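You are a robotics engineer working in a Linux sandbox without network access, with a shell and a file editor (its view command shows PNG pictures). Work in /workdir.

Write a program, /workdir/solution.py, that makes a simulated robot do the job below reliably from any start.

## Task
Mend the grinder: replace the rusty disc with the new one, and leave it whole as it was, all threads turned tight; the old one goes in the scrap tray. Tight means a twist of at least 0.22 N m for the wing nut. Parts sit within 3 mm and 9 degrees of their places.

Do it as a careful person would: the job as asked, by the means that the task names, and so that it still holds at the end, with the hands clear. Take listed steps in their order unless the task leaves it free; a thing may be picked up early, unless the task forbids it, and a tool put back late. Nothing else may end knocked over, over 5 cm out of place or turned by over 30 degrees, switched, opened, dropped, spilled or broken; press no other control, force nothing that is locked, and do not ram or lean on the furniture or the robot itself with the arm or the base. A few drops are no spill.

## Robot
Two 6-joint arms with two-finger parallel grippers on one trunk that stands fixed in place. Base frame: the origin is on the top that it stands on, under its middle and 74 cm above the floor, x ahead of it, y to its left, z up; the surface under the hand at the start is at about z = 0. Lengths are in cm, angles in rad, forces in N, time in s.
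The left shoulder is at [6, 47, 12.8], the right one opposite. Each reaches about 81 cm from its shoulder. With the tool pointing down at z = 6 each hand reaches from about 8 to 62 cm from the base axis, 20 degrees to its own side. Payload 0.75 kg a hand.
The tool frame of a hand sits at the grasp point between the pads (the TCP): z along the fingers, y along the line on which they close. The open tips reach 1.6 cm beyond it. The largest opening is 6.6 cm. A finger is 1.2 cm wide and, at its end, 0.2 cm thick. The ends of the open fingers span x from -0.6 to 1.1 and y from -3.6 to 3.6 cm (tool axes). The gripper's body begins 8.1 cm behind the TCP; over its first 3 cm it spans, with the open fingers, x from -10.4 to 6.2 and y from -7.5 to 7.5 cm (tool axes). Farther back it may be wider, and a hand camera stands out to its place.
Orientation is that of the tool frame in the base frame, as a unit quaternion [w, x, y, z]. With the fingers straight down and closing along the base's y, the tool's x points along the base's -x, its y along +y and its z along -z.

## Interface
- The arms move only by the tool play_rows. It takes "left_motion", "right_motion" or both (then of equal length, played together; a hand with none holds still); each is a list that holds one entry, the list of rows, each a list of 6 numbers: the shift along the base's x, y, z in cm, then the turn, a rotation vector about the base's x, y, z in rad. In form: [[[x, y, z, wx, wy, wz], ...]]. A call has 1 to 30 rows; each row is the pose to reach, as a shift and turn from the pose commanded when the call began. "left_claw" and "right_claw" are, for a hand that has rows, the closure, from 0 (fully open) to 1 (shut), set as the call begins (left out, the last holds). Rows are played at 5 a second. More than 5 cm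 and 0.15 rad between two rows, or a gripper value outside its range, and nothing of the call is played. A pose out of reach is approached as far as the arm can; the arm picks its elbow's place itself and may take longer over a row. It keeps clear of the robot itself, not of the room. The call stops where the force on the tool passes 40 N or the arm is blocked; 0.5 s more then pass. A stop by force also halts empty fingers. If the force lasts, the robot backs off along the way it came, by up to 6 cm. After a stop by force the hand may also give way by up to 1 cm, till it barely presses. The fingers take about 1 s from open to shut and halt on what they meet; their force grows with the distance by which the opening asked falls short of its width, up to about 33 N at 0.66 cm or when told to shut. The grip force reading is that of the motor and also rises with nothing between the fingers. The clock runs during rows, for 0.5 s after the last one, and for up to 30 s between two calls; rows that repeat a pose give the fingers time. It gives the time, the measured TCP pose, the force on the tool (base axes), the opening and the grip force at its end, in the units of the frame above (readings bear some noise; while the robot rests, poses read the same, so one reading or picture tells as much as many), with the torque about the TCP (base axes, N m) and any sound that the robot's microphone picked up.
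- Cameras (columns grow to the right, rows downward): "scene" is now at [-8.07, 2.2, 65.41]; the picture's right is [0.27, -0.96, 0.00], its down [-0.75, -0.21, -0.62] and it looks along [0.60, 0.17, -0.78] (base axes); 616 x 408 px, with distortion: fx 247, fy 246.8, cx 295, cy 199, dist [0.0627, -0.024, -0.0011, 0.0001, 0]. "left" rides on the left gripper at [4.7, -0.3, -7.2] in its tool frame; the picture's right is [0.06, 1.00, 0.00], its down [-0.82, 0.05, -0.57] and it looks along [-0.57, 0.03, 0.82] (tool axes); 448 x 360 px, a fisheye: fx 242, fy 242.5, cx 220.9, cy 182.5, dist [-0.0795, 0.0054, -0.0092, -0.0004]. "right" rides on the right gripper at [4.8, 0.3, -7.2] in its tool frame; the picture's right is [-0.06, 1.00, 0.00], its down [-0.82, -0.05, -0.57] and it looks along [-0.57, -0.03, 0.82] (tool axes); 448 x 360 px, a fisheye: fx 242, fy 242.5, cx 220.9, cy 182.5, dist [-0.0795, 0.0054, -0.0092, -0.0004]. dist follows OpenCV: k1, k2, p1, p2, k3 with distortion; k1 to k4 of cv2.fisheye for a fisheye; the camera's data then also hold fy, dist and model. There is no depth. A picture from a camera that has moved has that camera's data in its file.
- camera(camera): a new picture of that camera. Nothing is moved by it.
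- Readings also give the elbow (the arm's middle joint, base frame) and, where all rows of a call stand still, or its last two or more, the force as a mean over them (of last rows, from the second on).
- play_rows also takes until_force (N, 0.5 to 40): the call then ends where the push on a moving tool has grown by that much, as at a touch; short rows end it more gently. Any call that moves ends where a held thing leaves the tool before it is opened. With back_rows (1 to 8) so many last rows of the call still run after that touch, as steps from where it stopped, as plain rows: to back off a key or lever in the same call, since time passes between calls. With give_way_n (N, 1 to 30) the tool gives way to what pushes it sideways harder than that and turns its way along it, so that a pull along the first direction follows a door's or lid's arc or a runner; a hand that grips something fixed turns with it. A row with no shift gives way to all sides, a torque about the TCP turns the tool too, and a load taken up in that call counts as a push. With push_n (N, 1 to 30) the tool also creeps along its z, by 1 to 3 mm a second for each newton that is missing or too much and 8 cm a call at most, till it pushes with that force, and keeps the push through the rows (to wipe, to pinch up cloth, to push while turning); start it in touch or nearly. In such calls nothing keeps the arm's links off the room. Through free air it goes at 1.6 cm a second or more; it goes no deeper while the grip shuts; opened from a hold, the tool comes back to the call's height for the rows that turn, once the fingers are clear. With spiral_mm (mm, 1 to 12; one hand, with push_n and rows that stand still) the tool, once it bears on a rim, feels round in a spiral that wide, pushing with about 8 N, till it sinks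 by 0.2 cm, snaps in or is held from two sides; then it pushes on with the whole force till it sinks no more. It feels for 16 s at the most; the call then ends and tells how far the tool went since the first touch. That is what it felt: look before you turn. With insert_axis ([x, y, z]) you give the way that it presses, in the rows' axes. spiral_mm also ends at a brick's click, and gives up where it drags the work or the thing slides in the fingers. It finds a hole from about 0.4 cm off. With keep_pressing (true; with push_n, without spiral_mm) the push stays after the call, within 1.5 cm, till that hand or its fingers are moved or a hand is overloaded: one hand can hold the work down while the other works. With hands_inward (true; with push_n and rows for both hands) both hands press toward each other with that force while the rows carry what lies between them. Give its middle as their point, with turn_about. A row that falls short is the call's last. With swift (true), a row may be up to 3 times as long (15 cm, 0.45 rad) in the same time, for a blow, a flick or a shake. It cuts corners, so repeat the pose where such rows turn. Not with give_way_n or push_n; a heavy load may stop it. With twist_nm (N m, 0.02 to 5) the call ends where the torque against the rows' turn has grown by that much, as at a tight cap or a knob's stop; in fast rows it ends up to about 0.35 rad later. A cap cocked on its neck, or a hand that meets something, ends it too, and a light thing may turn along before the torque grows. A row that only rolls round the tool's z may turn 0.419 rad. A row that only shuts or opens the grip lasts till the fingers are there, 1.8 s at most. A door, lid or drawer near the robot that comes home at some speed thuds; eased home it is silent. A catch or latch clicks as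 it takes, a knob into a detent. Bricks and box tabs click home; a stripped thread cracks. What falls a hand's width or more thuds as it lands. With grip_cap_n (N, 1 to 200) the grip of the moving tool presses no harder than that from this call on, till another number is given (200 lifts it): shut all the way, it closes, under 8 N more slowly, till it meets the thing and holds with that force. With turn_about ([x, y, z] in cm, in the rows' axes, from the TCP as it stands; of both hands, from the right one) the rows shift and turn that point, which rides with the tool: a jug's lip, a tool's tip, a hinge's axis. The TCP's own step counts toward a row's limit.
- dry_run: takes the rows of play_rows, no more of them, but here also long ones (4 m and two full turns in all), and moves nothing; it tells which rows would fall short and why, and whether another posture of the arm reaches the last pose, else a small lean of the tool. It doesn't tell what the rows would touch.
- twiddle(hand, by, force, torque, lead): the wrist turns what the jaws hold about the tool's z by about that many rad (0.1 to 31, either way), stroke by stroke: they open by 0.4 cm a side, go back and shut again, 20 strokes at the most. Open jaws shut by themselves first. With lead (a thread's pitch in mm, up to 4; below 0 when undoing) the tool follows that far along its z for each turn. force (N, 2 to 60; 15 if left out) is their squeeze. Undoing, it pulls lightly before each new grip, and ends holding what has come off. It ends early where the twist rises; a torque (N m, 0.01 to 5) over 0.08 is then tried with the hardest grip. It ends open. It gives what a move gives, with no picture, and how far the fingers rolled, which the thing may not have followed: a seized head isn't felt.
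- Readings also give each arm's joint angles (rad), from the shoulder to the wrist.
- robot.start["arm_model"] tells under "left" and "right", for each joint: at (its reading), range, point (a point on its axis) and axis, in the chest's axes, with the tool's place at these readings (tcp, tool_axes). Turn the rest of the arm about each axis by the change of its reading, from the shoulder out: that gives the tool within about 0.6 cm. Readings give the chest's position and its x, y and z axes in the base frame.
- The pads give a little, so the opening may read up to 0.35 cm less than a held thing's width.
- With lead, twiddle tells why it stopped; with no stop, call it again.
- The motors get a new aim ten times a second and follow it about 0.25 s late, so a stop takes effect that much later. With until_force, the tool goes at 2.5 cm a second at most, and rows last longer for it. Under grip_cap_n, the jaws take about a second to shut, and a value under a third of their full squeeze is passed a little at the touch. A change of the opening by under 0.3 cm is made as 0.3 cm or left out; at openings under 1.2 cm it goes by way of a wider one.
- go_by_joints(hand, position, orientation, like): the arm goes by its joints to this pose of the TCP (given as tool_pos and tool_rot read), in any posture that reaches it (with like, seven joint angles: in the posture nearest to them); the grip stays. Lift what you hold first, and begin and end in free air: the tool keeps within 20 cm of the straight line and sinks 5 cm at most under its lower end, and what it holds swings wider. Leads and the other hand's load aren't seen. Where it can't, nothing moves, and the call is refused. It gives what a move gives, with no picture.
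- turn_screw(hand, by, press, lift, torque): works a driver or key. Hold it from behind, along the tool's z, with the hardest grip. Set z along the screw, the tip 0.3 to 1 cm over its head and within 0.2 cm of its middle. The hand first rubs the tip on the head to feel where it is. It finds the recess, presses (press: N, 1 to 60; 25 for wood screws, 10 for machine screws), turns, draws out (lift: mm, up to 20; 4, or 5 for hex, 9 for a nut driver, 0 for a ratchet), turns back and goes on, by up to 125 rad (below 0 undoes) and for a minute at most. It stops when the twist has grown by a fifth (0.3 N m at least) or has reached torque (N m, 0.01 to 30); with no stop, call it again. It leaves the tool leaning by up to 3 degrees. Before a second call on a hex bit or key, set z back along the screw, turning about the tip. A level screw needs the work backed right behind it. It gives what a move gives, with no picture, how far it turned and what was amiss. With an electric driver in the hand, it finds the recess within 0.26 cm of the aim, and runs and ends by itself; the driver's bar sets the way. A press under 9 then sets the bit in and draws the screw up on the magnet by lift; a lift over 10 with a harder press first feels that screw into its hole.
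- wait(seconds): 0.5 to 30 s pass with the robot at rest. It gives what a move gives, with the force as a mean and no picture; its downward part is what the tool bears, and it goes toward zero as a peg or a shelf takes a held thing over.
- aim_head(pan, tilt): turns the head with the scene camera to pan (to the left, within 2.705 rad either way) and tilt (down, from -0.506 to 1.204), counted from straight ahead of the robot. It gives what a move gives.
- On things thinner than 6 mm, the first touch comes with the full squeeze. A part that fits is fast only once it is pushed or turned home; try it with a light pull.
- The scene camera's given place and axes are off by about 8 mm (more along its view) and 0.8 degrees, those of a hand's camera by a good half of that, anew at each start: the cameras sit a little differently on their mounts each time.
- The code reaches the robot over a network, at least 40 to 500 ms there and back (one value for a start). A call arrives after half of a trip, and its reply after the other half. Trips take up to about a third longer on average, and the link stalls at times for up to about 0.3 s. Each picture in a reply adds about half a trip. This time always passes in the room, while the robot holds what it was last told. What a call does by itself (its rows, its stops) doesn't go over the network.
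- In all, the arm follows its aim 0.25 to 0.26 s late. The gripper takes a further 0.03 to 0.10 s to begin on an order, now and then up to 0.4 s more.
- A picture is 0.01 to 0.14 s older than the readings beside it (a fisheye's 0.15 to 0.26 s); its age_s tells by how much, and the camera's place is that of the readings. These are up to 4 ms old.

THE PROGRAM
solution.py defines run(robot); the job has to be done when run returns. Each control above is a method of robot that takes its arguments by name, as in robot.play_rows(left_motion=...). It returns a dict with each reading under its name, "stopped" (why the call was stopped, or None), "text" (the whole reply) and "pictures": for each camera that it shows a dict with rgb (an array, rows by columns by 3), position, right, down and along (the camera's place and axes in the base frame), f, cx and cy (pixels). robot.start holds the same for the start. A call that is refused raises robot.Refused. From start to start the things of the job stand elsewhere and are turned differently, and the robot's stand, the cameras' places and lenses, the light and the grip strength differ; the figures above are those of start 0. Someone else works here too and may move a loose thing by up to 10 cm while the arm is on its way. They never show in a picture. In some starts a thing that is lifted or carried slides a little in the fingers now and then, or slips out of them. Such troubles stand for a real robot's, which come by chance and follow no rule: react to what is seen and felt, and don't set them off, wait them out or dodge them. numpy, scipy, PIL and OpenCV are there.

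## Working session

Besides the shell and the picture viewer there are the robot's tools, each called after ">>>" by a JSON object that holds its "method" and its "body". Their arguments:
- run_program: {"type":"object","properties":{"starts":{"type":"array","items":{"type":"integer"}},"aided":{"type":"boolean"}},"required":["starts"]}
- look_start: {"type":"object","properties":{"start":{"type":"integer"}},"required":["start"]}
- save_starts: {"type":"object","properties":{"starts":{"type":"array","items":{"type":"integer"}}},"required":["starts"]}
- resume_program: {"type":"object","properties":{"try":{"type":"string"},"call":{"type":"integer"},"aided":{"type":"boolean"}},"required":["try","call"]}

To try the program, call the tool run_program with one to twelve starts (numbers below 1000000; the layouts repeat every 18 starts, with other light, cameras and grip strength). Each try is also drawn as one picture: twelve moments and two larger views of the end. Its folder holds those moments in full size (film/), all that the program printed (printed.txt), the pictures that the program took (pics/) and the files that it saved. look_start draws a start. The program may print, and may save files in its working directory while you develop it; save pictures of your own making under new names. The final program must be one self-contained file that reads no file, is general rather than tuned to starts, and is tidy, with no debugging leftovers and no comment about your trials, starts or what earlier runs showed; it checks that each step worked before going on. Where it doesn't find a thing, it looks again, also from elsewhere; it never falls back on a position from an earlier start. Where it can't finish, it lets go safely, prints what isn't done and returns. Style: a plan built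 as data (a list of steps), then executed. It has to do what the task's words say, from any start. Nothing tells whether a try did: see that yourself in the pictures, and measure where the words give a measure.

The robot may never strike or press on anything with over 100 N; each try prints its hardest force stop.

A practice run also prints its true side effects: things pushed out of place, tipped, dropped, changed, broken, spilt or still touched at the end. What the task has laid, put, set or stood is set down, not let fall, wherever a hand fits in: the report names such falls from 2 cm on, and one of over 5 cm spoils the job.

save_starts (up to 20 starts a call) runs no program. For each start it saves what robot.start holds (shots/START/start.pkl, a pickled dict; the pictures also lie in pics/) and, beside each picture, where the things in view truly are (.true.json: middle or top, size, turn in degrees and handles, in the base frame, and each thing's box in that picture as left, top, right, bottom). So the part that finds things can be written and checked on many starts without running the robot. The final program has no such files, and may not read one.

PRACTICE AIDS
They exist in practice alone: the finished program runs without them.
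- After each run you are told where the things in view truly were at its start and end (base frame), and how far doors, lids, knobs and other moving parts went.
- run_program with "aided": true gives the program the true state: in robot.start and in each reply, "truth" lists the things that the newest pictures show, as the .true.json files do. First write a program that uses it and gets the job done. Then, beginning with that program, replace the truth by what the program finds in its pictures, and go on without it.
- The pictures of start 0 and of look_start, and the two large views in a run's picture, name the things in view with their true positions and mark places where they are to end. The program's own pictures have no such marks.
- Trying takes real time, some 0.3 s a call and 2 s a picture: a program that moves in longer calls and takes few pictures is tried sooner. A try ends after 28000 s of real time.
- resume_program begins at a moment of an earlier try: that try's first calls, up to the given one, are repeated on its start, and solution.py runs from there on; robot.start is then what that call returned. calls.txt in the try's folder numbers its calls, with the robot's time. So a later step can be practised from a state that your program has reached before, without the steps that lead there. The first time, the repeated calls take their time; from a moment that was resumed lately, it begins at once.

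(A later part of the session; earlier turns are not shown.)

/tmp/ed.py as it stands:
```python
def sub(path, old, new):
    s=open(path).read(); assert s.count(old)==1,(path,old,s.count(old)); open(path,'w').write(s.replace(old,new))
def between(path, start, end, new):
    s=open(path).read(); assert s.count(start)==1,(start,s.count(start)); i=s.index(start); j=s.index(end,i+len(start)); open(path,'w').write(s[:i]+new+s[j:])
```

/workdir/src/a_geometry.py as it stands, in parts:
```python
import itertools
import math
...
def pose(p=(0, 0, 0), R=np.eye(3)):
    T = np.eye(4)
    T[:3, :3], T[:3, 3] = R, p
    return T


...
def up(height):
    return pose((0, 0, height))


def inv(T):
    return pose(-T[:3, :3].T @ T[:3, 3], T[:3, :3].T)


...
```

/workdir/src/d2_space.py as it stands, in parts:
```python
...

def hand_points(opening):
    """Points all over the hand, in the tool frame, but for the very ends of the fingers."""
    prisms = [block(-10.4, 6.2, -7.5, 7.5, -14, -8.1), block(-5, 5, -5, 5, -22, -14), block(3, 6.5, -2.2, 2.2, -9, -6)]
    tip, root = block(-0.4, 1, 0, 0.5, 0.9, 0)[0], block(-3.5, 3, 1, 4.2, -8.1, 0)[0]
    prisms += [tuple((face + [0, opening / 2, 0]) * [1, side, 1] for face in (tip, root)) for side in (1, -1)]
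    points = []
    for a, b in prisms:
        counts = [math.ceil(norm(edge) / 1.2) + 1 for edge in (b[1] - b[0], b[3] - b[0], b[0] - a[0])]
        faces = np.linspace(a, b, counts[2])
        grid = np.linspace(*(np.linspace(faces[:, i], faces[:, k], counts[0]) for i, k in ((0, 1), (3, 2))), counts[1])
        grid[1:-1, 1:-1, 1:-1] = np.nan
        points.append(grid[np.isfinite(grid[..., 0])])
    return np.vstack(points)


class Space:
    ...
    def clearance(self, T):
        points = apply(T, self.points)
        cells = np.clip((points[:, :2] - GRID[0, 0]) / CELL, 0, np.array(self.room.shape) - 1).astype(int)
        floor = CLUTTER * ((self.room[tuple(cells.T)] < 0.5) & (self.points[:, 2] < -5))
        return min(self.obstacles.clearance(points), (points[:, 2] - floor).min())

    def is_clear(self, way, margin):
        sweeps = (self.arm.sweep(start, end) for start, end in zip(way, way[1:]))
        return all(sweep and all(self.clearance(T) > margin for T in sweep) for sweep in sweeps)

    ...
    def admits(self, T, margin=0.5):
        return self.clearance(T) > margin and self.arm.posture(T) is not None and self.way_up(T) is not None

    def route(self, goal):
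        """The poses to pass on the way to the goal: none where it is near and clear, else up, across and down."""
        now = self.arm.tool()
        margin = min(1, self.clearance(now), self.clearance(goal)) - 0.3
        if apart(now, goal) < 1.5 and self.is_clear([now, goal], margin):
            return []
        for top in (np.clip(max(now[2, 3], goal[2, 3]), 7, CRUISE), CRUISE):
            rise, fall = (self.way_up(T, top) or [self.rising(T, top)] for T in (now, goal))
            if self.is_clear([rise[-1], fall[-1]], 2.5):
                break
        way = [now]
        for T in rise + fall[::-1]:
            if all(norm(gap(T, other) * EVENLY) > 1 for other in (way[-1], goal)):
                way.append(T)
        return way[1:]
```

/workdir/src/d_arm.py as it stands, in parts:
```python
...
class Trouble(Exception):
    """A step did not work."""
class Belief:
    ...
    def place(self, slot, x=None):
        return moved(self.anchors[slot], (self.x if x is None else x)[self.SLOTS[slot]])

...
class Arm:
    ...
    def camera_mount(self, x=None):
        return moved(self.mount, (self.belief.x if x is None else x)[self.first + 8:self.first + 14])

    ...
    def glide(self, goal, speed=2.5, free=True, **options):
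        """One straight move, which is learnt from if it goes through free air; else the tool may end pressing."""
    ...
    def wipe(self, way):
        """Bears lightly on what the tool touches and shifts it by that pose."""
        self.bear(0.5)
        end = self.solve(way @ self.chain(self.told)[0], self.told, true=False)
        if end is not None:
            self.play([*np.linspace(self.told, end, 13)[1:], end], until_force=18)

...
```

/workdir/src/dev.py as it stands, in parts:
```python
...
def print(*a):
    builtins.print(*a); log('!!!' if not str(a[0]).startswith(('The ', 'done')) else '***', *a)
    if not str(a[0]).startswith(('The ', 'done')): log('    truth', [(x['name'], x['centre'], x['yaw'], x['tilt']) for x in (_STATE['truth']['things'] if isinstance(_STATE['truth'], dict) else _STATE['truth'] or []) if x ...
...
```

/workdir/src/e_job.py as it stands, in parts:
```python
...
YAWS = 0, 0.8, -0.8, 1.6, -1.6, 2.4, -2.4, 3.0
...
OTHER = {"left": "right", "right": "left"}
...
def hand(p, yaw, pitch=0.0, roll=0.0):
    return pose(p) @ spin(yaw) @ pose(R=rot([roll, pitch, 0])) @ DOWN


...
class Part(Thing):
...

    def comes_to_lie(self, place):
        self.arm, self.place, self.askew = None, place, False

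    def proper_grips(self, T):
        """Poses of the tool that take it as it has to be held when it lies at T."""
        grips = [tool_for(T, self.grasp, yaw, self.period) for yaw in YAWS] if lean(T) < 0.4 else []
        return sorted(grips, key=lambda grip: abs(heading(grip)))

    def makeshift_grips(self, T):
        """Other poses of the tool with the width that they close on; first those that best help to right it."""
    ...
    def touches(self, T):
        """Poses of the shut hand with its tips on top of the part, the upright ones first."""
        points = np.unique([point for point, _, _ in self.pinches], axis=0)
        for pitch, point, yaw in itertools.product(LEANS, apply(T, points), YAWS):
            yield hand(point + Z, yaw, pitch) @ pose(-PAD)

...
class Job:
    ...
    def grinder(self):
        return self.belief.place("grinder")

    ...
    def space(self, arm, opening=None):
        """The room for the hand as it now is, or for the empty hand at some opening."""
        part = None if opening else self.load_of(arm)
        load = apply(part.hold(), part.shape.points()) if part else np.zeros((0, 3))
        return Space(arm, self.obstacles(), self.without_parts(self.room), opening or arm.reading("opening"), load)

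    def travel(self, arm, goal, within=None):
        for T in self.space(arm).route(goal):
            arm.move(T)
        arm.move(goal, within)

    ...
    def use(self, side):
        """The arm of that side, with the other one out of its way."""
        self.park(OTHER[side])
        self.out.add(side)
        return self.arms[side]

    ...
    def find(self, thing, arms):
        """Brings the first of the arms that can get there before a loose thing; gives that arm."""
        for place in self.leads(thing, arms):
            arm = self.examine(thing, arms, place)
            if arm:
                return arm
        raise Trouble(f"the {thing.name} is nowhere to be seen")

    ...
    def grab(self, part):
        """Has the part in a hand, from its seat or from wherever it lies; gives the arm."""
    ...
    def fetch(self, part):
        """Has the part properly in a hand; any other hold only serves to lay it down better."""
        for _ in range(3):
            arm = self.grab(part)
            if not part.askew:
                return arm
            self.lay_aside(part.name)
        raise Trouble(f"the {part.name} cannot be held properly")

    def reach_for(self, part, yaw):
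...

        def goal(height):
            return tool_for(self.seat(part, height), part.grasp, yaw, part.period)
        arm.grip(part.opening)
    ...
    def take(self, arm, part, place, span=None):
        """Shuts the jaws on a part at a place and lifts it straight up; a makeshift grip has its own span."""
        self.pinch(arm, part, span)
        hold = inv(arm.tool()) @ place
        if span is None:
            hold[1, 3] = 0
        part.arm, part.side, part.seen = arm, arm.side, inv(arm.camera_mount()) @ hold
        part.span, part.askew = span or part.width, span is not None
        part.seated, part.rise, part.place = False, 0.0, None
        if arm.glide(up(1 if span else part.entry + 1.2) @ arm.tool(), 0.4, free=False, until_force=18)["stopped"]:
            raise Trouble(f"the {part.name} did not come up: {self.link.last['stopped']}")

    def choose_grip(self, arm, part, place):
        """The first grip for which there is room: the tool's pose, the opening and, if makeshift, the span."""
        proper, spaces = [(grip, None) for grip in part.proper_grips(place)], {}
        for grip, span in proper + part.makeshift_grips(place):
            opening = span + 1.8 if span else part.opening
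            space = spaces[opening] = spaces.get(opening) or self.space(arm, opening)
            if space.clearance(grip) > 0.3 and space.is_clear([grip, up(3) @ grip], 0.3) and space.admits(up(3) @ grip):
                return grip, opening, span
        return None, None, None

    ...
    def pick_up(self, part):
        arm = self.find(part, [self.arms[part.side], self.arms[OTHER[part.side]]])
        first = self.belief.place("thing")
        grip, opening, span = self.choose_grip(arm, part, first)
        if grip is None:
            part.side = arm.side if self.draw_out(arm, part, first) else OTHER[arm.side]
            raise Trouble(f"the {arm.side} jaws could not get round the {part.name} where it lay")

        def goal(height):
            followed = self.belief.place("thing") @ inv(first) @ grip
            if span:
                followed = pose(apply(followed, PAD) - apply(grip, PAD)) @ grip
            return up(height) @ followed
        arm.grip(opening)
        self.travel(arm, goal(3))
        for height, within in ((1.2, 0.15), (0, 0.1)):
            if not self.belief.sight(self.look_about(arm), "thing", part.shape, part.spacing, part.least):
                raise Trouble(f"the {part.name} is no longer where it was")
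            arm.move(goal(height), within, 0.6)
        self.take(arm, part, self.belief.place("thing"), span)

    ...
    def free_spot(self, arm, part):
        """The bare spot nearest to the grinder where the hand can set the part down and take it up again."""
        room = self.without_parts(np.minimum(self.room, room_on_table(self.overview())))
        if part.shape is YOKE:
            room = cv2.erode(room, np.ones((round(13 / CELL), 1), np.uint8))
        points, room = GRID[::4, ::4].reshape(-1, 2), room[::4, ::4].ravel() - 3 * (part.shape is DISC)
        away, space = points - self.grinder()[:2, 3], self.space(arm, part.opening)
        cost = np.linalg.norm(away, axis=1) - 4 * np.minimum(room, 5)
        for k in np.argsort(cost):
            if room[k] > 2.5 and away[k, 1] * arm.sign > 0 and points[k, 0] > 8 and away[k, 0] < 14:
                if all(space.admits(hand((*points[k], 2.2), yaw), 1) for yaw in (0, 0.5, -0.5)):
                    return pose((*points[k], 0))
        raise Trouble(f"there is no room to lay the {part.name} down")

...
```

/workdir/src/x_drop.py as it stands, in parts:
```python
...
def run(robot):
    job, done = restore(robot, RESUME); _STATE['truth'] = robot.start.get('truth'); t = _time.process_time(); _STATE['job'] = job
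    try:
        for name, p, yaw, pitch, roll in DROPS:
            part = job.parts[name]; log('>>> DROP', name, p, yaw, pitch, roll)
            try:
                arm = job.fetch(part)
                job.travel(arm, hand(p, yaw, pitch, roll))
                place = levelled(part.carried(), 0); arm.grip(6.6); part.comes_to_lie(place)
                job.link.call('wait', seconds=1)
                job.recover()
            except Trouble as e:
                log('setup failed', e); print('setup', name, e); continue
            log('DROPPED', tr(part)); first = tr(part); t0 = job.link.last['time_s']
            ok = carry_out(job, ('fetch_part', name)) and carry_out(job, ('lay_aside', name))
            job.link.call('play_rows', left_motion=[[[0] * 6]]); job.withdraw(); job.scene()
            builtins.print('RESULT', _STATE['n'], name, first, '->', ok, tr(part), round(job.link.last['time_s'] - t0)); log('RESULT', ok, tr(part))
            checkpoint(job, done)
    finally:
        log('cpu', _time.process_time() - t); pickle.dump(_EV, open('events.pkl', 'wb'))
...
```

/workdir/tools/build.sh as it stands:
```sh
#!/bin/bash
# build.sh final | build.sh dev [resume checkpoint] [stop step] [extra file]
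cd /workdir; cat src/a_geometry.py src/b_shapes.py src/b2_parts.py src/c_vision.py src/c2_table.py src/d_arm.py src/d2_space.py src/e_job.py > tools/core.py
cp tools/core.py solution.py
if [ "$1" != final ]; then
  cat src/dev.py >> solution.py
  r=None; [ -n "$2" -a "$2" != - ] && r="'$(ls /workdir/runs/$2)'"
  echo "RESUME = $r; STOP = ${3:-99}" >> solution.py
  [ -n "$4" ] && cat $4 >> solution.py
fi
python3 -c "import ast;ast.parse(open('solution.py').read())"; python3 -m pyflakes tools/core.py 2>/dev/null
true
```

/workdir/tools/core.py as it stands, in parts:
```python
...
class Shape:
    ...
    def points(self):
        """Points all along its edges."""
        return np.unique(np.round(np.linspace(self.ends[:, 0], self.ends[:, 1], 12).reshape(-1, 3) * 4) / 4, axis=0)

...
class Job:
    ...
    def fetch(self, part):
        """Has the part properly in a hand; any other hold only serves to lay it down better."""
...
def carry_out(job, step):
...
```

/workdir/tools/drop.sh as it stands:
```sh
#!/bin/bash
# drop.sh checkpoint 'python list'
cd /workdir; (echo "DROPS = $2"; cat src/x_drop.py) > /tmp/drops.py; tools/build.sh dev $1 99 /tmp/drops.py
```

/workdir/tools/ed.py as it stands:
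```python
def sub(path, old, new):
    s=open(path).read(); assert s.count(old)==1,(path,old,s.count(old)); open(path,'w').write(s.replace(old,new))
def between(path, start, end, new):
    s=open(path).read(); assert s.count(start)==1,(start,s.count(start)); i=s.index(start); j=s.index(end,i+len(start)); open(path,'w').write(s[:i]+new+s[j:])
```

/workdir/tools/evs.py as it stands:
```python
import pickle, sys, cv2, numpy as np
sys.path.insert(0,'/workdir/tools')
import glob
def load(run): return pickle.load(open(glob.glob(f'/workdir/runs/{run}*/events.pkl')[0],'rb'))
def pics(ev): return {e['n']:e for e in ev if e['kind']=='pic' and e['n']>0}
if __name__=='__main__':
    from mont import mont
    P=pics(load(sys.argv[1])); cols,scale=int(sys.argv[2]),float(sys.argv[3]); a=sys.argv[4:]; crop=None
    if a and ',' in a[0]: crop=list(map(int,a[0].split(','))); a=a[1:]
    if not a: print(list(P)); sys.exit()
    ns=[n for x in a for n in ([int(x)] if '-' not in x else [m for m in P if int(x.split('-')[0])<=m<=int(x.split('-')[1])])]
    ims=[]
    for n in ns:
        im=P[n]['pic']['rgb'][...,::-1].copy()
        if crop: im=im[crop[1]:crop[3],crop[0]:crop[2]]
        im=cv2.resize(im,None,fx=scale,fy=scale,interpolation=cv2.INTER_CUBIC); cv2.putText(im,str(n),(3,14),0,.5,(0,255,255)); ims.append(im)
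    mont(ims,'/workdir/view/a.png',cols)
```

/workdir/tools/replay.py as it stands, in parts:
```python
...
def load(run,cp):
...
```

```bash
cd /workdir && python3 - <<'E'
import sys; sys.path.insert(0,'tools')
from ed import *
J='src/e_job.py'
sub(J,"        part.arm, part.side, part.seen = arm, arm.side, inv(arm.camera_mount()) @ hold\n","        part.arm, part.seen = arm, inv(arm.camera_mount()) @ hold\n")
between(J,'    def choose_grip(self, arm, part, place):','        def goal(height):\n            followed','''    def choose_grip(self, arms, part, place):
        """The first grip for which there is room: the arm, its pose, the opening and, if makeshift, the span."""
        grips = [(grip, None) for grip in part.proper_grips(place)] + part.makeshift_grips(place)
        for arm, (grip, span) in itertools.product(arms, grips):
            opening = span + 1.8 if span else part.opening
            if self.space(arm, opening).lets_pass([up(3) @ grip, grip]):
                return arm, grip, opening, span
        self.draw_out(arms, part, place)
        raise Trouble(f"the jaws could not get round the {part.name} where it lay")

    def draw_out(self, arms, part, place):
        """Sets the shut jaws on a part in a nook of the grinder and draws it aside."""
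        way = self.grinder() @ pose(Y * math.copysign(5, (inv(self.grinder()) @ place)[1, 3])) @ inv(self.grinder())
        for arm, T in itertools.product(arms, part.touches(place)):
            if self.space(arm, 0.1).lets_pass([up(2) @ T, T, way @ T]):
                self.travel(self.use(arm.side), up(2) @ T, 0.15, opening=0)
                arm.glide(up(-1.2) @ T, 0.25, free=False, until_force=5)
                arm.wipe(way)
                part.place = way @ part.place
                return

    def pick_up(self, part):
        arms = [self.arms[part.side], self.arms[OTHER[part.side]]]
        self.find(part, arms)
        first = self.belief.place("thing")
        arm, grip, opening, span = self.choose_grip(arms, part, first)

''')
sub(J,"self.travel(self.use(arm.side), up(2) @ T, 0.15, opening=0)","self.use(arm.side).grip(0)\n                self.travel(arm, up(2) @ T, 0.15)")
sub(J,'''        arm.grip(opening)
        self.travel(arm, goal(3))
''','''        self.use(arm.side).grip(opening)
        self.travel(arm, goal(3))
''')
sub('src/d2_space.py','''    def route(self, goal):''','''    def lets_pass(self, way):
        """Whether the hand can get to the first of the poses and from there closely by things to the last."""
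        return min(map(self.clearance, way)) > 0.3 and self.is_clear(way, 0.3) and self.admits(way[0])

    def route(self, goal):''')
sub('src/d2_space.py','def hand_points(opening):','@functools.lru_cache(maxsize=8)\ndef hand_points(opening):')
sub('src/a_geometry.py','import itertools','import functools\nimport itertools')
sub(J,'''        """Has the part properly in a hand; any other hold only serves to lay it down better."""
        for _ in range(3):
            arm = self.grab(part)
            if not part.askew:
                return arm
''','''        """Has the part properly in a hand; any other hold only serves to lay it down better."""
        for _ in range(3):
            arm = self.grab(part)
            if not (part.askew or part.is_astray()):
                return arm
''')
sub(J,'''    def comes_to_lie(self, place):''','''    def is_astray(self):
        """Whether it is a nut in the hand that does not reach its stud."""
        return self.threaded and self.arm.side != self.side

    def comes_to_lie(self, place):''')
sub(J,'''        for k in np.argsort(cost):
            if room[k] > 2.5 and away[k, 1] * arm.sign > 0 and points[k, 0] > 8 and away[k, 0] < 14:
                if all(space.admits(hand((*points[k], 2.2), yaw), 1) for yaw in (0, 0.5, -0.5)):
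                    return pose((*points[k], 0))
''','''        sign, needs, yaws = (-arm.sign, any, YAWS) if part.is_astray() else (arm.sign, all, (0, 0.5, -0.5))
        for k in np.argsort(cost):
            if room[k] > 2.5 and away[k, 1] * sign > 0 and points[k, 0] > 8 and away[k, 0] < 14:
                if needs(space.admits(hand((*points[k], 2.2), yaw), 1) for yaw in yaws):
                    return pose((*points[k], 0))
''')
E
grep -n "def space" -A6 src/e_job.py; tools/build.sh final; cd tools; python3 - <<'E'
from replay import *
import time
job,pics,fits,at=load('030_start35',226)
t=time.time()
for i in range(20): sp=job.space(job.arms['left'],4.0)
print((time.time()-t)/20)
t=time.time()
for i in range(20): sp.clearance(hand((20,20,5),0))
print((time.time()-t)/20,len(sp.points))
E
```

```text
194:    def space(self, arm, opening=None):
195-        """The room for the hand as it now is, or for the empty hand at some opening."""
196-        part = None if opening else self.load_of(arm)
197-        load = apply(part.hold(), part.shape.points()) if part else np.zeros((0, 3))
198-        return Space(arm, self.obstacles(), self.without_parts(self.room), opening or arm.reading("opening"), load)
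199-
200-    def travel(self, arm, goal, within=None):
0.02194744348526001
0.002814018726348877 1484
```

```bash
cd /workdir && python3 - <<'E'
import sys; sys.path.insert(0,'tools')
from ed import *
J='src/e_job.py'
sub('src/d2_space.py','@functools.lru_cache(maxsize=8)\n','')
sub('src/a_geometry.py','import functools\n','')
between(J,'        grips = [(grip, None) for grip in part.proper_grips(place)] + part.make','        self.draw_out(arms','''        grips = [(grip, part.opening, None) for grip in part.proper_grips(place)]
        grips += [(grip, span + 1.8, span) for grip, span in part.makeshift_grips(place)]
        for arm in arms:
            spaces = {opening: self.space(arm, opening) for opening in {entry[1] for entry in grips}}
            for grip, opening, span in grips:
                if spaces[opening].lets_pass([up(3) @ grip, grip]):
                    return arm, grip, opening, span
''')
sub(J,'''        for arm, T in itertools.product(arms, part.touches(place)):
            if self.space(arm, 0.1).lets_pass([up(2) @ T, T, way @ T]):
                self.use(arm.side).grip(0)
''','''        for space, T in itertools.product([self.space(arm, 0.1) for arm in arms], part.touches(place)):
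            if space.lets_pass([up(2) @ T, T, way @ T]):
                arm = self.use(space.arm.side)
                arm.grip(0)
''')
E
tools/drop.sh 030_start35/cp_226.pkl '[("brass collar",(19,-1,22),0,0,0),("right nut",(22.8,-4.7,21),0,0,0),("left nut",(21,5,22),0,0,0),("red yoke",(20,7,22),0,0,0)]'
```

```text
(no output)
```

>>> {"method": "resume_program", "body": {"try": "030_start35", "call": 226, "aided": true}}

```text
start 35: the program ran to its end; ended at 1767 s after 454 calls; force stops 0; side effects: none; picture: runs/033_start35/film.png
truly, at the start (base frame, cm): new disc middle [34.2, -18.8, 1.9], turned -10.0 degrees; brass collar middle [22.8, 1.0, 14.7], turned -90.0 degrees; red yoke middle [22.8, 1.0, 16.8], turned -90.0 degrees; wing nut middle [22.8, 7.2, 17.3], turned -90.0 degrees; wing nut middle [22.8, -5.2, 17.3], turned -90.0 degrees; rusty disc middle [22.8, 1.0, 13.2], turned -90.0 degrees; mill scrap top [29.4, 31.6, 0.4], turned -108.0 degrees; masa grinder middle [20.0, 1.0, 8.6], turned -90.0 degrees; spares board middle [30.5, -20.4, 0.5], turned -59.0 degrees; scrap tray middle [29.4, 31.6, 1.1], turned -108.0 degrees; masa grinder leaflet middle [55.2, 40.7, 13.3], turned -92.0 degrees
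truly, at the end (base frame, cm): new disc middle [34.2, -18.8, 1.9], turned -10.0 degrees; brass collar middle [18.0, -21.1, 0.5], turned -179.0 degrees; red yoke middle [8.0, 16.0, 1.1], turned 91.0 degrees; wing nut middle [26.7, 12.3, 0.7], turned -126.0 degrees; wing nut middle [12.9, -15.5, 1.0], turned -21.0 degrees; rusty disc middle [22.8, 1.0, 13.2], turned -90.0 degrees; mill scrap top [29.4, 31.6, 0.4], turned -108.0 degrees; scrap tray middle [29.4, 31.6, 1.1], turned -108.0 degrees; spares board middle [30.5, -20.4, 0.5], turned -59.0 degrees; masa grinder leaflet middle [55.2, 40.7, 13.3], turned -92.0 degrees; masa grinder middle [20.0, 1.0, 8.6], turned -90.0 degrees; pink t-shirt middle [58.6, -37.5, 3.3], its own corners (two of the hem, then the upper outer ends) [[49.3, -39.8, 0.6], [57.9, -41.7, 0.2], [66.4, -44.7, 0.2], [54.7, -28.3, 0.1]], the middle of its top edge [67.5, -34.1, 1.5], 22% lying open
setup brass collar the brass collar did not come up: stopped in row 6 (right hand): the held thing left the tool; the commanded pose is now the measured one
setup right nut the brass collar has slipped from the jaws
fetch_part left nut: the left nut did not come up: stopped in row 3 (left hand): the held thing left the tool; the commanded pose is now the measured one
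fetch_part left nut: the jaws could not get round the left nut where it lay
fetch_part left nut: the jaws could not get round the left nut where it lay
fetch_part left nut: the jaws could not get round the left nut where it lay
fetch_part left nut: the jaws could not get round the left nut where it lay
fetch_part left nut: the jaws could not get round the left nut where it lay
fetch_part left nut: the jaws could not get round the left nut where it lay
fetch_part left nut: the jaws could not get round the left nut where it lay
fetch_part left nut: the jaws could not get round the left nut where it lay
fetch_part left nut: the jaws could not get round the left nut where it lay
RESULT 514 left nut [([25.1, 15.1, 0.7], -166.0, 90)] -> False [([26.7, 12.3, 0.7], -126.0, 90)] 739
fetch_part red yoke: the red yoke is no longer where it was
fetch_part red yoke: the red yoke is no longer where it was
fetch_part red yoke: the brass collar has slipped from the jaws
fetch_part red yoke: there is no room to lay the red yoke down
fetch_part red yoke: there is no room to lay the red yoke down
fetch_part red yoke: there is no room to lay the red yoke down
fetch_part red yoke: there is no room to lay the red yoke down
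fetch_part red yoke: the red yoke does not lie as it was put
fetch_part red yoke: there is no room to lay the red yoke down
fetch_part red yoke: the red yoke does not lie as it was put
RESULT 680 red yoke [([12.8, 7.9, 1.7], -64.0, 125)] -> False [([8.0, 16.0, 1.1], 91.0, 90)] 472
```

```bash
cd /workdir && python3 - <<'E'
import sys; sys.path.insert(0,'tools')
from ed import *
sub('src/x_drop.py',"                arm = job.fetch(part)\n","                carry_out(job, ('fetch_part', name)); arm = job.fetch(part)\n")
E
cat > tools/lq.sh <<'E'
#!/bin/bash
# lq.sh run fromcall tocall : compact log
f=$(ls -d /workdir/runs/$1*/ | head -1)log.txt
awk -v a=$2 -v b=$3 '/^#[0-9]+ /{n=substr($1,2)+0} n>=a&&n<=b' $f | grep -v "^> travel\|^> recover\|^> find\|^=== " | sed -E "s/'grip_cap_n': [0-9]+, //; s/'(right|left)_claw'/claw/; s/play ([lr]) n([0-9]+) \[[^]]*\]/\1/; s/ \{'stopped in row.*//; s/; the commanded pose.*//; s/ sd \[[^]]*\]//; s/ step \[[^]]*\]//; s/ Tz \S+//; s/ gf \S+//; s/ t[0-9]+ / /; s/ +/ /g; s/\([a-z]* hand\): the//" | cut -c1-${W:-150}
E
chmod +x tools/lq.sh; grep -n "DROPPED\|!!!" runs/033_start35/log.txt | head -5 | cut -c1-100; tools/lq.sh 033 268 335 | grep -v "best.*score 0.[0-3]"
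```

```text
24:!!! setup brass collar the brass collar did not come up: stopped in row 6 (right hand): the held 
36:!!! setup right nut the brass collar has slipped from the jaws
72:DROPPED [([25.1, 15.1, 0.7], -166.0, 90)]
122:!!! fetch_part left nut: the left nut did not come up: stopped in row 3 (left hand): the held th
158:!!! fetch_part left nut: the jaws could not get round the left nut where it lay
#268 l -> [25.23 15.40 7.76] lean 0.3 hd 92 F [-1.00 1.00 -1.60] op 4.98 
#269 camera left
 fit NUT score 0.77 n 231 strain 0.3 [25.73 14.21 0.52] lean 89.8 hd 103
> choose_grip left nut 
#270 l {claw: 0.21} -> [25.26 15.43 7.80] lean 0.1 hd 92 F [-1.07 1.20 -1.30] op 5.24 
#271 l -> [25.35 15.47 23.23] lean 0.1 hd 92 F [0.60 -1.90 0.70] op 5.24 
#272 l -> [25.34 15.50 23.26] lean 6.3 hd 56 F [2.30 -4.70 1.20] op 5.24 
#273 l -> [25.28 15.72 23.23] lean 28.8 hd -77 F [-1.50 1.80 -1.20] op 5.24 
#274 l -> [25.32 15.78 4.69] lean 28.6 hd -78 F [-2.30 1.30 -0.20] op 5.24 
#275 camera left
 fit NUT score 0.67 n 352 strain 0.6 [25.74 14.21 0.63] lean 89.7 hd 104
#276 l -> [25.47 15.62 2.86] lean 28.5 hd -77 F [-0.50 0.00 -1.00] op 5.24 
#277 l -> [25.58 15.64 3.05] lean 29.0 hd -77 F [1.20 -2.20 0.50] op 5.24 
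#278 l -> [25.46 15.55 3.12] lean 28.1 hd -79 F [2.20 -3.10 -1.20] op 5.24 
#279 l -> [25.37 15.74 2.99] lean 27.7 hd -79 F [2.10 -3.10 -1.60] op 5.24 
#280 camera left
 fit NUT score 0.66 n 383 strain 0.6 [25.73 14.22 0.65] lean 90.0 hd 104
#281 l -> [25.31 15.68 1.88] lean 28.8 hd -77 F [1.20 -0.10 0.00] op 5.24 
#282 l -> [25.28 15.66 1.83] lean 29.6 hd -75 F [0.10 -1.70 1.10] op 5.24 
#283 l -> [25.30 15.68 1.86] lean 29.9 hd -73 F [0.90 -1.60 -0.10] op 5.24 
#284 l -> [25.48 15.74 1.83] lean 28.6 hd -77 F [0.90 -0.10 -0.80] op 5.24 
> take left nut 
#285 l {claw: 1.0} -> [25.46 15.68 1.86] lean 28.7 hd -77 F [0.04 -0.08 0.20] op 3.38 
#286 l {'until_force': 18} -> [25.48 15.66 2.74] lean 29.0 hd -77 F [0.50 -0.20 0.40] op 0.0 stopped in row 3  held thing left the tool
!!! fetch_part left nut: the left nut did not come up: stopped in row 3  held thing left the tool
 truth [('wing nut', [26.8, 12.0, 0.6], -128.0, 114), ('wing nut', [12.9, -15.5, 1.0], -21.0, 0)]
#287 l {claw: 1.0} -> [25.49 15.67 2.73] lean 29.0 hd -77 F [-0.49 0.41 -0.25] op 0.0 
#288 l {claw: 0.77} -> [25.44 15.56 2.81] lean 29.4 hd -77 F [0.33 -0.24 0.37] op 1.48 
#289 l -> [25.19 17.20 6.99] lean 30.6 hd -77 F [-0.70 0.20 -0.10] op 1.48 
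#290 l {claw: 0.24} -> [25.20 17.22 6.98] lean 30.4 hd -77 F [-1.21 1.66 -0.32] op 5.02 
> pick_up left nut
> examine left nut 
#291 l -> [29.77 14.12 6.86] lean 28.7 hd -0 F [0.70 -1.00 -0.90] op 5.02 
#292 camera left
 best(F97 at [25.78 14.17 0.00]) NUT score 0.64 n 234 strain 11.4 [26.45 12.61 1.03] lean 72.0 hd -38
 best(F97 at [27.21 12.12 0.00]) NUT score 0.63 n 235 strain 2.7 [26.50 12.61 1.13] lean 68.8 hd -39
 best(F180 at [25.78 14.17 0.00]) NUT score 0.42 n 175 strain 8.0 [26.86 12.33 1.24] lean 6.3 hd -31
 best(F180 at [27.21 12.12 0.00]) NUT score 0.43 n 176 strain 3.6 [26.86 12.32 1.22] lean 6.4 hd -31
#293 l -> [29.77 14.89 6.98] lean 28.6 hd 46 F [1.30 -1.80 -0.50] op 5.02 
#294 camera left
 fit NUT score 0.70 n 232 strain 0.6 [26.51 12.63 1.12] lean 67.2 hd -38
> choose_grip left nut 
> draw_out left nut 
#295 l {claw: 1.0} -> [29.73 14.91 7.00] lean 28.6 hd 46 F [0.31 -0.08 -0.04] op 0.0 
#296 l -> [29.74 15.10 23.33] lean 28.5 hd 46 F [-0.40 1.00 -1.40] op 0.0 
#297 l -> [27.25 12.77 22.74] lean 17.0 hd 46 F [-2.70 2.80 -0.80] op 0.0 
#298 l -> [27.34 12.78 4.62] lean 17.2 hd 46 F [1.80 -0.20 0.10] op 0.0 
#299 l -> [27.46 12.72 4.79] lean 17.2 hd 46 F [3.70 -2.20 0.30] op 0.0 
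#300 l {'until_force': 5} -> [27.28 12.84 2.81] lean 17.4 hd 46 F [-1.20 1.60 2.30] op 0.0 stopped in row 10  force on the tool changed by as much as 
#301 l -> [27.23 12.83 2.83] lean 17.4 hd 46 F [-0.22 -0.13 -0.27] op 0.0 
#302 l {'until_force': 18} -> [27.53 17.75 2.61] lean 17.6 hd 46 F [3.60 -2.60 -1.60] op 0.0 
!!! fetch_part left nut: the jaws could not get round the left nut where it lay
 truth [('wing nut', [26.7, 12.3, 0.7], -123.0, 90), ('wing nut', [12.9, -15.5, 1.0], -21.0, 0)]
#303 l {claw: 0.77} -> [27.60 17.80 2.64] lean 17.4 hd 46 F [3.35 -2.94 -1.58] op 1.48 
#304 l -> [28.54 18.25 7.00] lean 17.4 hd 46 F [-0.90 0.80 -1.00] op 1.48 
#305 l {claw: 0.24} -> [28.49 18.31 7.01] lean 17.4 hd 46 F [-1.52 1.48 -0.98] op 5.02 
> pick_up left nut
> examine left nut 
#306 l -> [28.34 18.79 23.13] lean 17.3 hd 46 F [-1.80 1.10 -0.70] op 5.02 
#307 l -> [27.36 17.03 23.08] lean 0.3 hd 0 F [0.30 0.80 0.00] op 5.02 
#308 l -> [27.30 17.45 8.04] lean 0.1 hd -0 F [-2.00 2.10 -0.20] op 5.02 
#309 camera left
 best(F0 at [26.97 12.34 0.00]) NUT score 0.56 n 241 strain 21.4 [26.67 12.40 -0.79] lean 37.6 hd -28
 best(F97 at [26.97 12.34 0.00]) NUT score 0.75 n 212 strain 3.8 [26.27 12.83 0.38] lean 89.5 hd -34
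 best(F180 at [26.97 12.34 0.00]) NUT score 0.46 n 160 strain 9.2 [26.60 12.71 0.72] lean 17.8 hd -20
#310 l -> [27.42 17.37 23.12] lean 0.4 hd -0 F [0.40 -0.80 -0.50] op 5.02 
#311 l -> [29.84 14.97 22.84] lean 28.4 hd 46 F [1.00 0.80 0.40] op 5.02 
#312 l -> [29.54 14.97 6.97] lean 28.7 hd 46 F [-1.10 0.90 -0.10] op 5.02 
#313 camera left
 fit NUT score 0.83 n 207 strain 1.3 [26.22 12.91 0.48] lean 87.8 hd -34
> choose_grip left nut 
> draw_out left nut 
#314 l {claw: 1.0} -> [29.57 14.94 7.00] lean 28.7 hd 46 F [-0.72 0.52 -0.62] op 0.0 
#315 l -> [29.44 14.96 23.10] lean 28.5 hd 45 F [-3.60 2.40 -0.90] op 0.0 
#316 l -> [27.25 12.92 23.11] lean 17.1 hd 46 F [0.00 0.10 0.90] op 0.0 
#317 l -> [27.06 13.20 4.03] lean 17.1 hd 46 F [-0.10 2.10 -1.40] op 0.0 
#318 l -> [27.11 12.95 4.37] lean 17.1 hd 46 F [-1.20 0.80 0.00] op 0.0 
#319 l {'until_force': 5} -> [27.29 12.97 2.85] lean 17.5 hd 46 F [0.50 0.50 1.10] op 0.0 stopped in row 8  force on the tool changed by as much as wa
#320 l -> [27.25 12.99 2.90] lean 17.5 hd 46 F [-1.93 2.02 -0.64] op 0.0 
#321 l {'until_force': 18} -> [27.55 17.79 2.90] lean 17.7 hd 45 F [2.90 -3.20 -0.80] op 0.0 
!!! fetch_part left nut: the jaws could not get round the left nut where it lay
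 truth [('wing nut', [26.7, 12.3, 0.7], -124.0, 90), ('wing nut', [12.9, -15.5, 1.0], -21.0, 0)]
#322 l {claw: 0.77} -> [27.55 17.79 2.91] lean 17.7 hd 45 F [3.50 -2.90 -1.14] op 1.48 
#323 l -> [28.69 18.49 7.35] lean 17.5 hd 46 F [1.90 -2.40 -0.10] op 1.48 
#324 l {claw: 0.24} -> [28.62 18.55 7.34] lean 17.7 hd 46 F [0.39 -0.27 -0.70] op 5.02 
> pick_up left nut
> examine left nut 
#325 l -> [28.42 18.80 23.14] lean 17.8 hd 46 F [-3.10 2.10 -1.90] op 5.02 
#326 l -> [27.19 16.99 23.03] lean 0.3 hd 0 F [-0.60 0.40 -1.80] op 5.02 
#327 l -> [27.06 17.09 7.80] lean 0.3 hd 0 F [-1.00 1.00 -2.20] op 5.02 
#328 camera left
 best(F180 at [27.17 17.11 -0.00]) NUT score 0.40 n 155 strain 26.7 [27.05 13.50 2.33] lean 11.4 hd -103
#329 l -> [26.92 17.00 23.14] lean 0.4 hd 0 F [-0.80 0.10 -0.70] op 5.02 
#330 l -> [21.00 36.05 25.97] lean 0.2 hd -0 F [0.20 -0.20 0.90] op 5.02 
#331 camera scene
 fit joined score 0.57 n 591 strain 2.2 [23.16 1.22 -0.08] lean 0.7 hd -0
> examine left nut 
#332 l -> [14.56 17.57 23.05] lean 0.0 hd -0 F [0.00 1.00 0.40] op 5.02 
#333 l -> [14.21 17.59 7.99] lean 0.1 hd 0 F [1.40 -2.40 0.40] op 5.02 
#334 camera left
 best(F97 at [14.32 17.74 0.00]) NUT score 0.41 n 218 strain 9.4 [15.53 18.21 0.31] lean 75.5 hd -112
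#335 l -> [14.28 17.60 23.15] lean 0.1 hd 0 F [0.50 -2.10 0.60] op 5.02 
```

```bash
cd /workdir && python3 tools/evs.py 033_start35 4 1.1 269 275 280 292 294 309 313 328
```

```text
(no output)
```

View /workdir/view/a.png

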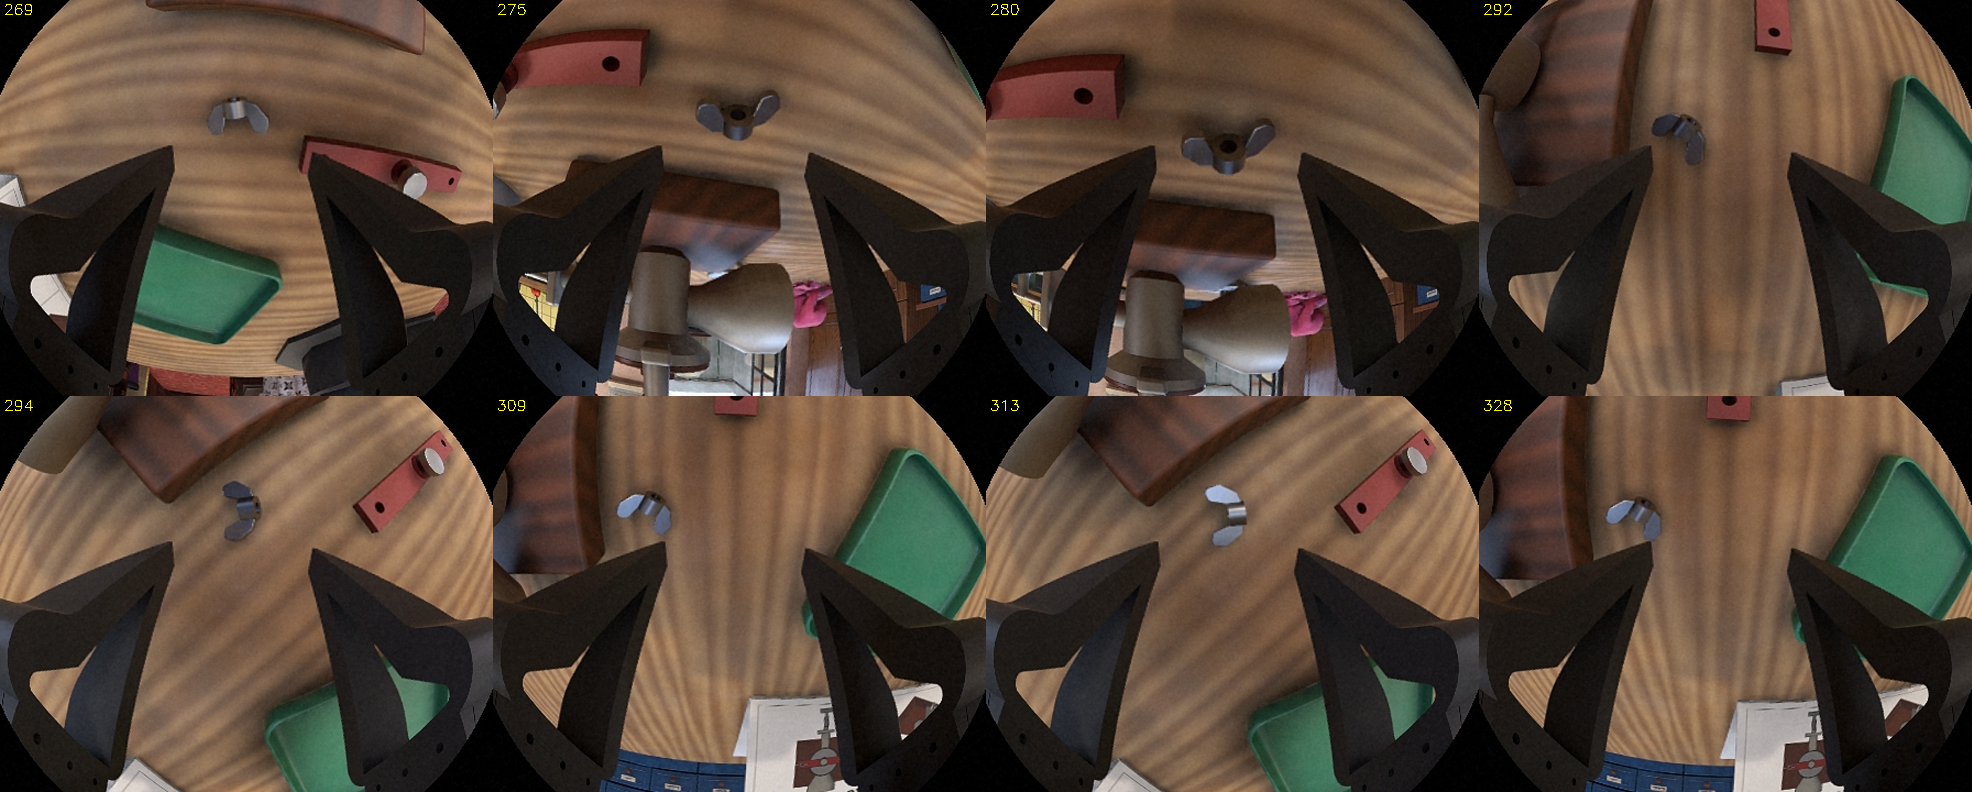

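```bash
cd /workdir && tools/lq.sh 033 528 680 | grep -v "best.*score 0.[0-4]" | grep -v "^#.*op [0-9.]* $" | cut -c1-140 | head -90
```

```text
DROPPED [([12.8, 7.9, 1.7], -64.0, 125)]
> pick_up red yoke
> examine red yoke 
#532 camera scene
 fit joined score 0.57 n 598 strain 2.2 [23.10 1.21 0.00] lean 0.6 hd -0
> examine red yoke 
#535 camera left
 best(F180 at [10.29 11.90 0.00]) YOKE score 0.61 n 282 strain 18.4 [11.36 9.31 2.91] lean 14.2 hd 25
 best(F180 at [11.11 11.14 0.00]) YOKE score 0.68 n 237 strain 23.7 [11.93 8.13 3.02] lean 13.7 hd 25
#539 camera left
 fit joined score 0.61 n 203 strain 1.5 [23.13 0.97 0.05] lean 0.3 hd -1
 fit YOKE score 0.64 n 263 strain 16.6 [11.57 9.61 2.07] lean 13.0 hd 25
> choose_grip red yoke 
#546 camera left
 fit YOKE score 0.66 n 364 strain 73.4 [11.42 9.76 1.14] lean 6.4 hd 25
 UPDATE REJECTED
!!! fetch_part red yoke: the red yoke is no longer where it was
 truth [('red yoke', [12.8, 7.9, 1.7], -64.0, 125)]
> pick_up red yoke
> examine red yoke 
#553 camera left
 fit joined score 0.53 n 216 strain 0.6 [23.07 0.98 -0.11] lean 0.1 hd -2
 best(F0 at [12.08 9.28 0.00]) YOKE score 0.52 n 342 strain 9.4 [12.48 9.30 -1.44] lean 15.7 hd 26
 best(F0 at [12.53 8.31 0.00]) YOKE score 0.55 n 327 strain 10.8 [12.87 8.61 -1.37] lean 18.5 hd -154
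 best(F90 at [12.08 9.28 0.00]) YOKE score 0.73 n 418 strain 24.8 [11.89 7.78 2.52] lean 57.3 hd 25
 best(F90 at [12.53 8.31 0.00]) YOKE score 0.73 n 417 strain 16.9 [11.89 7.77 2.53] lean 57.4 hd 25
 best(F180 at [12.08 9.28 0.00]) YOKE score 0.77 n 387 strain 9.1 [12.19 7.61 3.12] lean 14.0 hd -155
 best(F180 at [12.53 8.31 0.00]) YOKE score 0.78 n 382 strain 4.7 [12.29 7.39 3.15] lean 14.0 hd 25
#557 camera left
 fit joined score 0.43 n 505 strain 4.8 [22.98 1.04 0.00] lean 0.2 hd -1
 fit YOKE score 0.33 n 441 strain 26.6 [12.43 7.62 2.70] lean 11.8 hd 25
 best(F0 at [13.00 7.34 0.00]) YOKE score 0.50 n 481 strain 40.3 [12.09 7.23 -1.52] lean 5.6 hd 25
 best(F0 at [12.36 7.74 0.00]) YOKE score 0.51 n 488 strain 43.3 [11.92 7.60 -1.48] lean 6.1 hd -155
 best(F0 at [13.00 7.34 0.00]) YOKE score 0.58 n 335 strain 11.8 [11.66 8.08 -1.54] lean 10.5 hd 25
 best(F0 at [12.36 7.74 0.00]) YOKE score 0.57 n 335 strain 11.0 [11.54 8.33 -1.56] lean 11.0 hd -155
 best(F90 at [13.00 7.34 0.00]) YOKE score 0.62 n 496 strain 11.8 [11.13 7.45 0.05] lean 80.4 hd 25
 best(F90 at [12.36 7.74 0.00]) YOKE score 0.60 n 481 strain 6.8 [12.47 8.87 1.82] lean 74.2 hd -155
 best(F180 at [13.00 7.34 0.00]) YOKE score 0.74 n 237 strain 28.8 [12.21 7.27 -0.20] lean 8.9 hd 25
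 best(F180 at [12.36 7.74 0.00]) YOKE score 0.77 n 337 strain 39.4 [12.23 7.21 -0.35] lean 15.5 hd 25
#561 camera left
 fit joined score 0.56 n 353 strain 1.2 [23.01 0.96 0.03] lean 0.2 hd -1
 fit YOKE score 0.53 n 339 strain 3.8 [11.12 7.57 0.39] lean 80.6 hd 25
> choose_grip red yoke 
#566 camera left
 fit joined score 0.52 n 353 strain 1.7 [23.12 1.05 0.09] lean 0.3 hd -1
 fit YOKE score 0.46 n 522 strain 85.4 [11.04 7.46 -0.32] lean 83.1 hd 23
 UPDATE REJECTED
!!! fetch_part red yoke: the red yoke is no longer where it was
 truth [('red yoke', [12.4, 7.6, 1.1], -67.0, 90)]
> pick_up red yoke
> examine red yoke 
#574 camera left
 fit joined score 0.60 n 320 strain 1.2 [22.97 1.10 -0.09] lean 0.2 hd -1
 best(F90 at [12.33 7.87 0.00]) YOKE score 0.64 n 448 strain 3.8 [11.34 7.43 0.65] lean 83.7 hd 22
 best(F90 at [11.27 8.80 0.00]) YOKE score 0.59 n 345 strain 8.9 [11.32 7.42 0.69] lean 84.2 hd 23
 best(F180 at [12.33 7.87 0.00]) YOKE score 0.58 n 301 strain 9.0 [13.07 8.47 1.51] lean 7.9 hd 22
 best(F180 at [11.27 8.80 0.00]) YOKE score 0.60 n 287 strain 20.1 [12.90 8.98 1.14] lean 13.2 hd -159
#579 camera left
 fit joined score 0.45 n 517 strain 1.8 [23.02 1.09 0.00] lean 0.3 hd -1
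 fit YOKE score 0.53 n 510 strain 48.6 [11.19 7.36 0.81] lean 88.0 hd 23
 UPDATE REJECTED
 best(F90 at [12.81 8.01 0.00]) YOKE score 0.68 n 454 strain 12.0 [11.10 6.44 0.12] lean 78.6 hd 23
 best(F90 at [11.33 8.08 0.00]) YOKE score 0.68 n 456 strain 9.4 [11.58 7.80 -0.16] lean 78.7 hd -158
 best(F180 at [12.81 8.01 0.00]) YOKE score 0.64 n 373 strain 16.9 [11.07 7.22 1.89] lean 13.6 hd -159
 best(F180 at [11.33 8.08 0.00]) YOKE score 0.64 n 368 strain 7.7 [11.17 7.14 2.17] lean 17.5 hd 20
#583 camera left
 fit YOKE score 0.53 n 458 strain 35.2 [11.84 8.04 -0.28] lean 82.4 hd -158
 UPDATE REJECTED
 best(F90 at [10.05 7.18 0.00]) YOKE score 0.61 n 448 strain 3.3 [11.72 8.67 0.25] lean 89.0 hd -158
 best(F90 at [11.16 8.90 0.00]) YOKE score 0.59 n 442 strain 4.4 [11.73 8.66 0.39] lean 89.0 hd -158
 best(F180 at [11.16 8.90 0.00]) YOKE score 0.63 n 301 strain 12.4 [12.34 10.07 1.51] lean 7.3 hd -158
#587 camera scene
 fit joined score 0.56 n 590 strain 1.4 [23.13 1.21 -0.05] lean 0.5 hd 0
> examine red yoke 
#590 camera right
!!! fetch_part red yoke: the brass collar has slipped from the jaws
 truth [('brass collar', [18.0, -21.1, 0.5], -179.0, 0), ('red yoke', [12.4, 7.6, 1.1], -67.0, 90)]
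> pick_up red yoke
> examine red yoke 
#600 camera left
 fit joined score 0.60 n 318 strain 3.0 [23.00 1.09 -0.07] lean 0.4 hd -1
 best(F90 at [12.33 7.87 0.00]) YOKE score 0.61 n 362 strain 1.1 [11.31 7.42 0.74] lean 84.3 hd 22
 best(F90 at [11.28 8.76 0.00]) YOKE score 0.57 n 359 strain 4.1 [11.22 7.64 0.70] lean 84.2 hd 22
 best(F180 at [12.33 7.87 0.00]) YOKE score 0.58 n 303 strain 10.9 [13.15 8.31 1.25] lean 6.2 hd 22
#605 camera left
 fit joined score 0.45 n 526 strain 1.7 [23.05 1.07 0.04] lean 0.3 hd -1
 fit YOKE score 0.54 n 510 strain 21.4 [11.17 7.36 0.83] lean 88.9 hd 23
> choose_grip red yoke 
#611 camera left
 fit YOKE score 0.57 n 440 strain 1.3 [11.27 7.37 0.83] lean 88.2 hd 22
```

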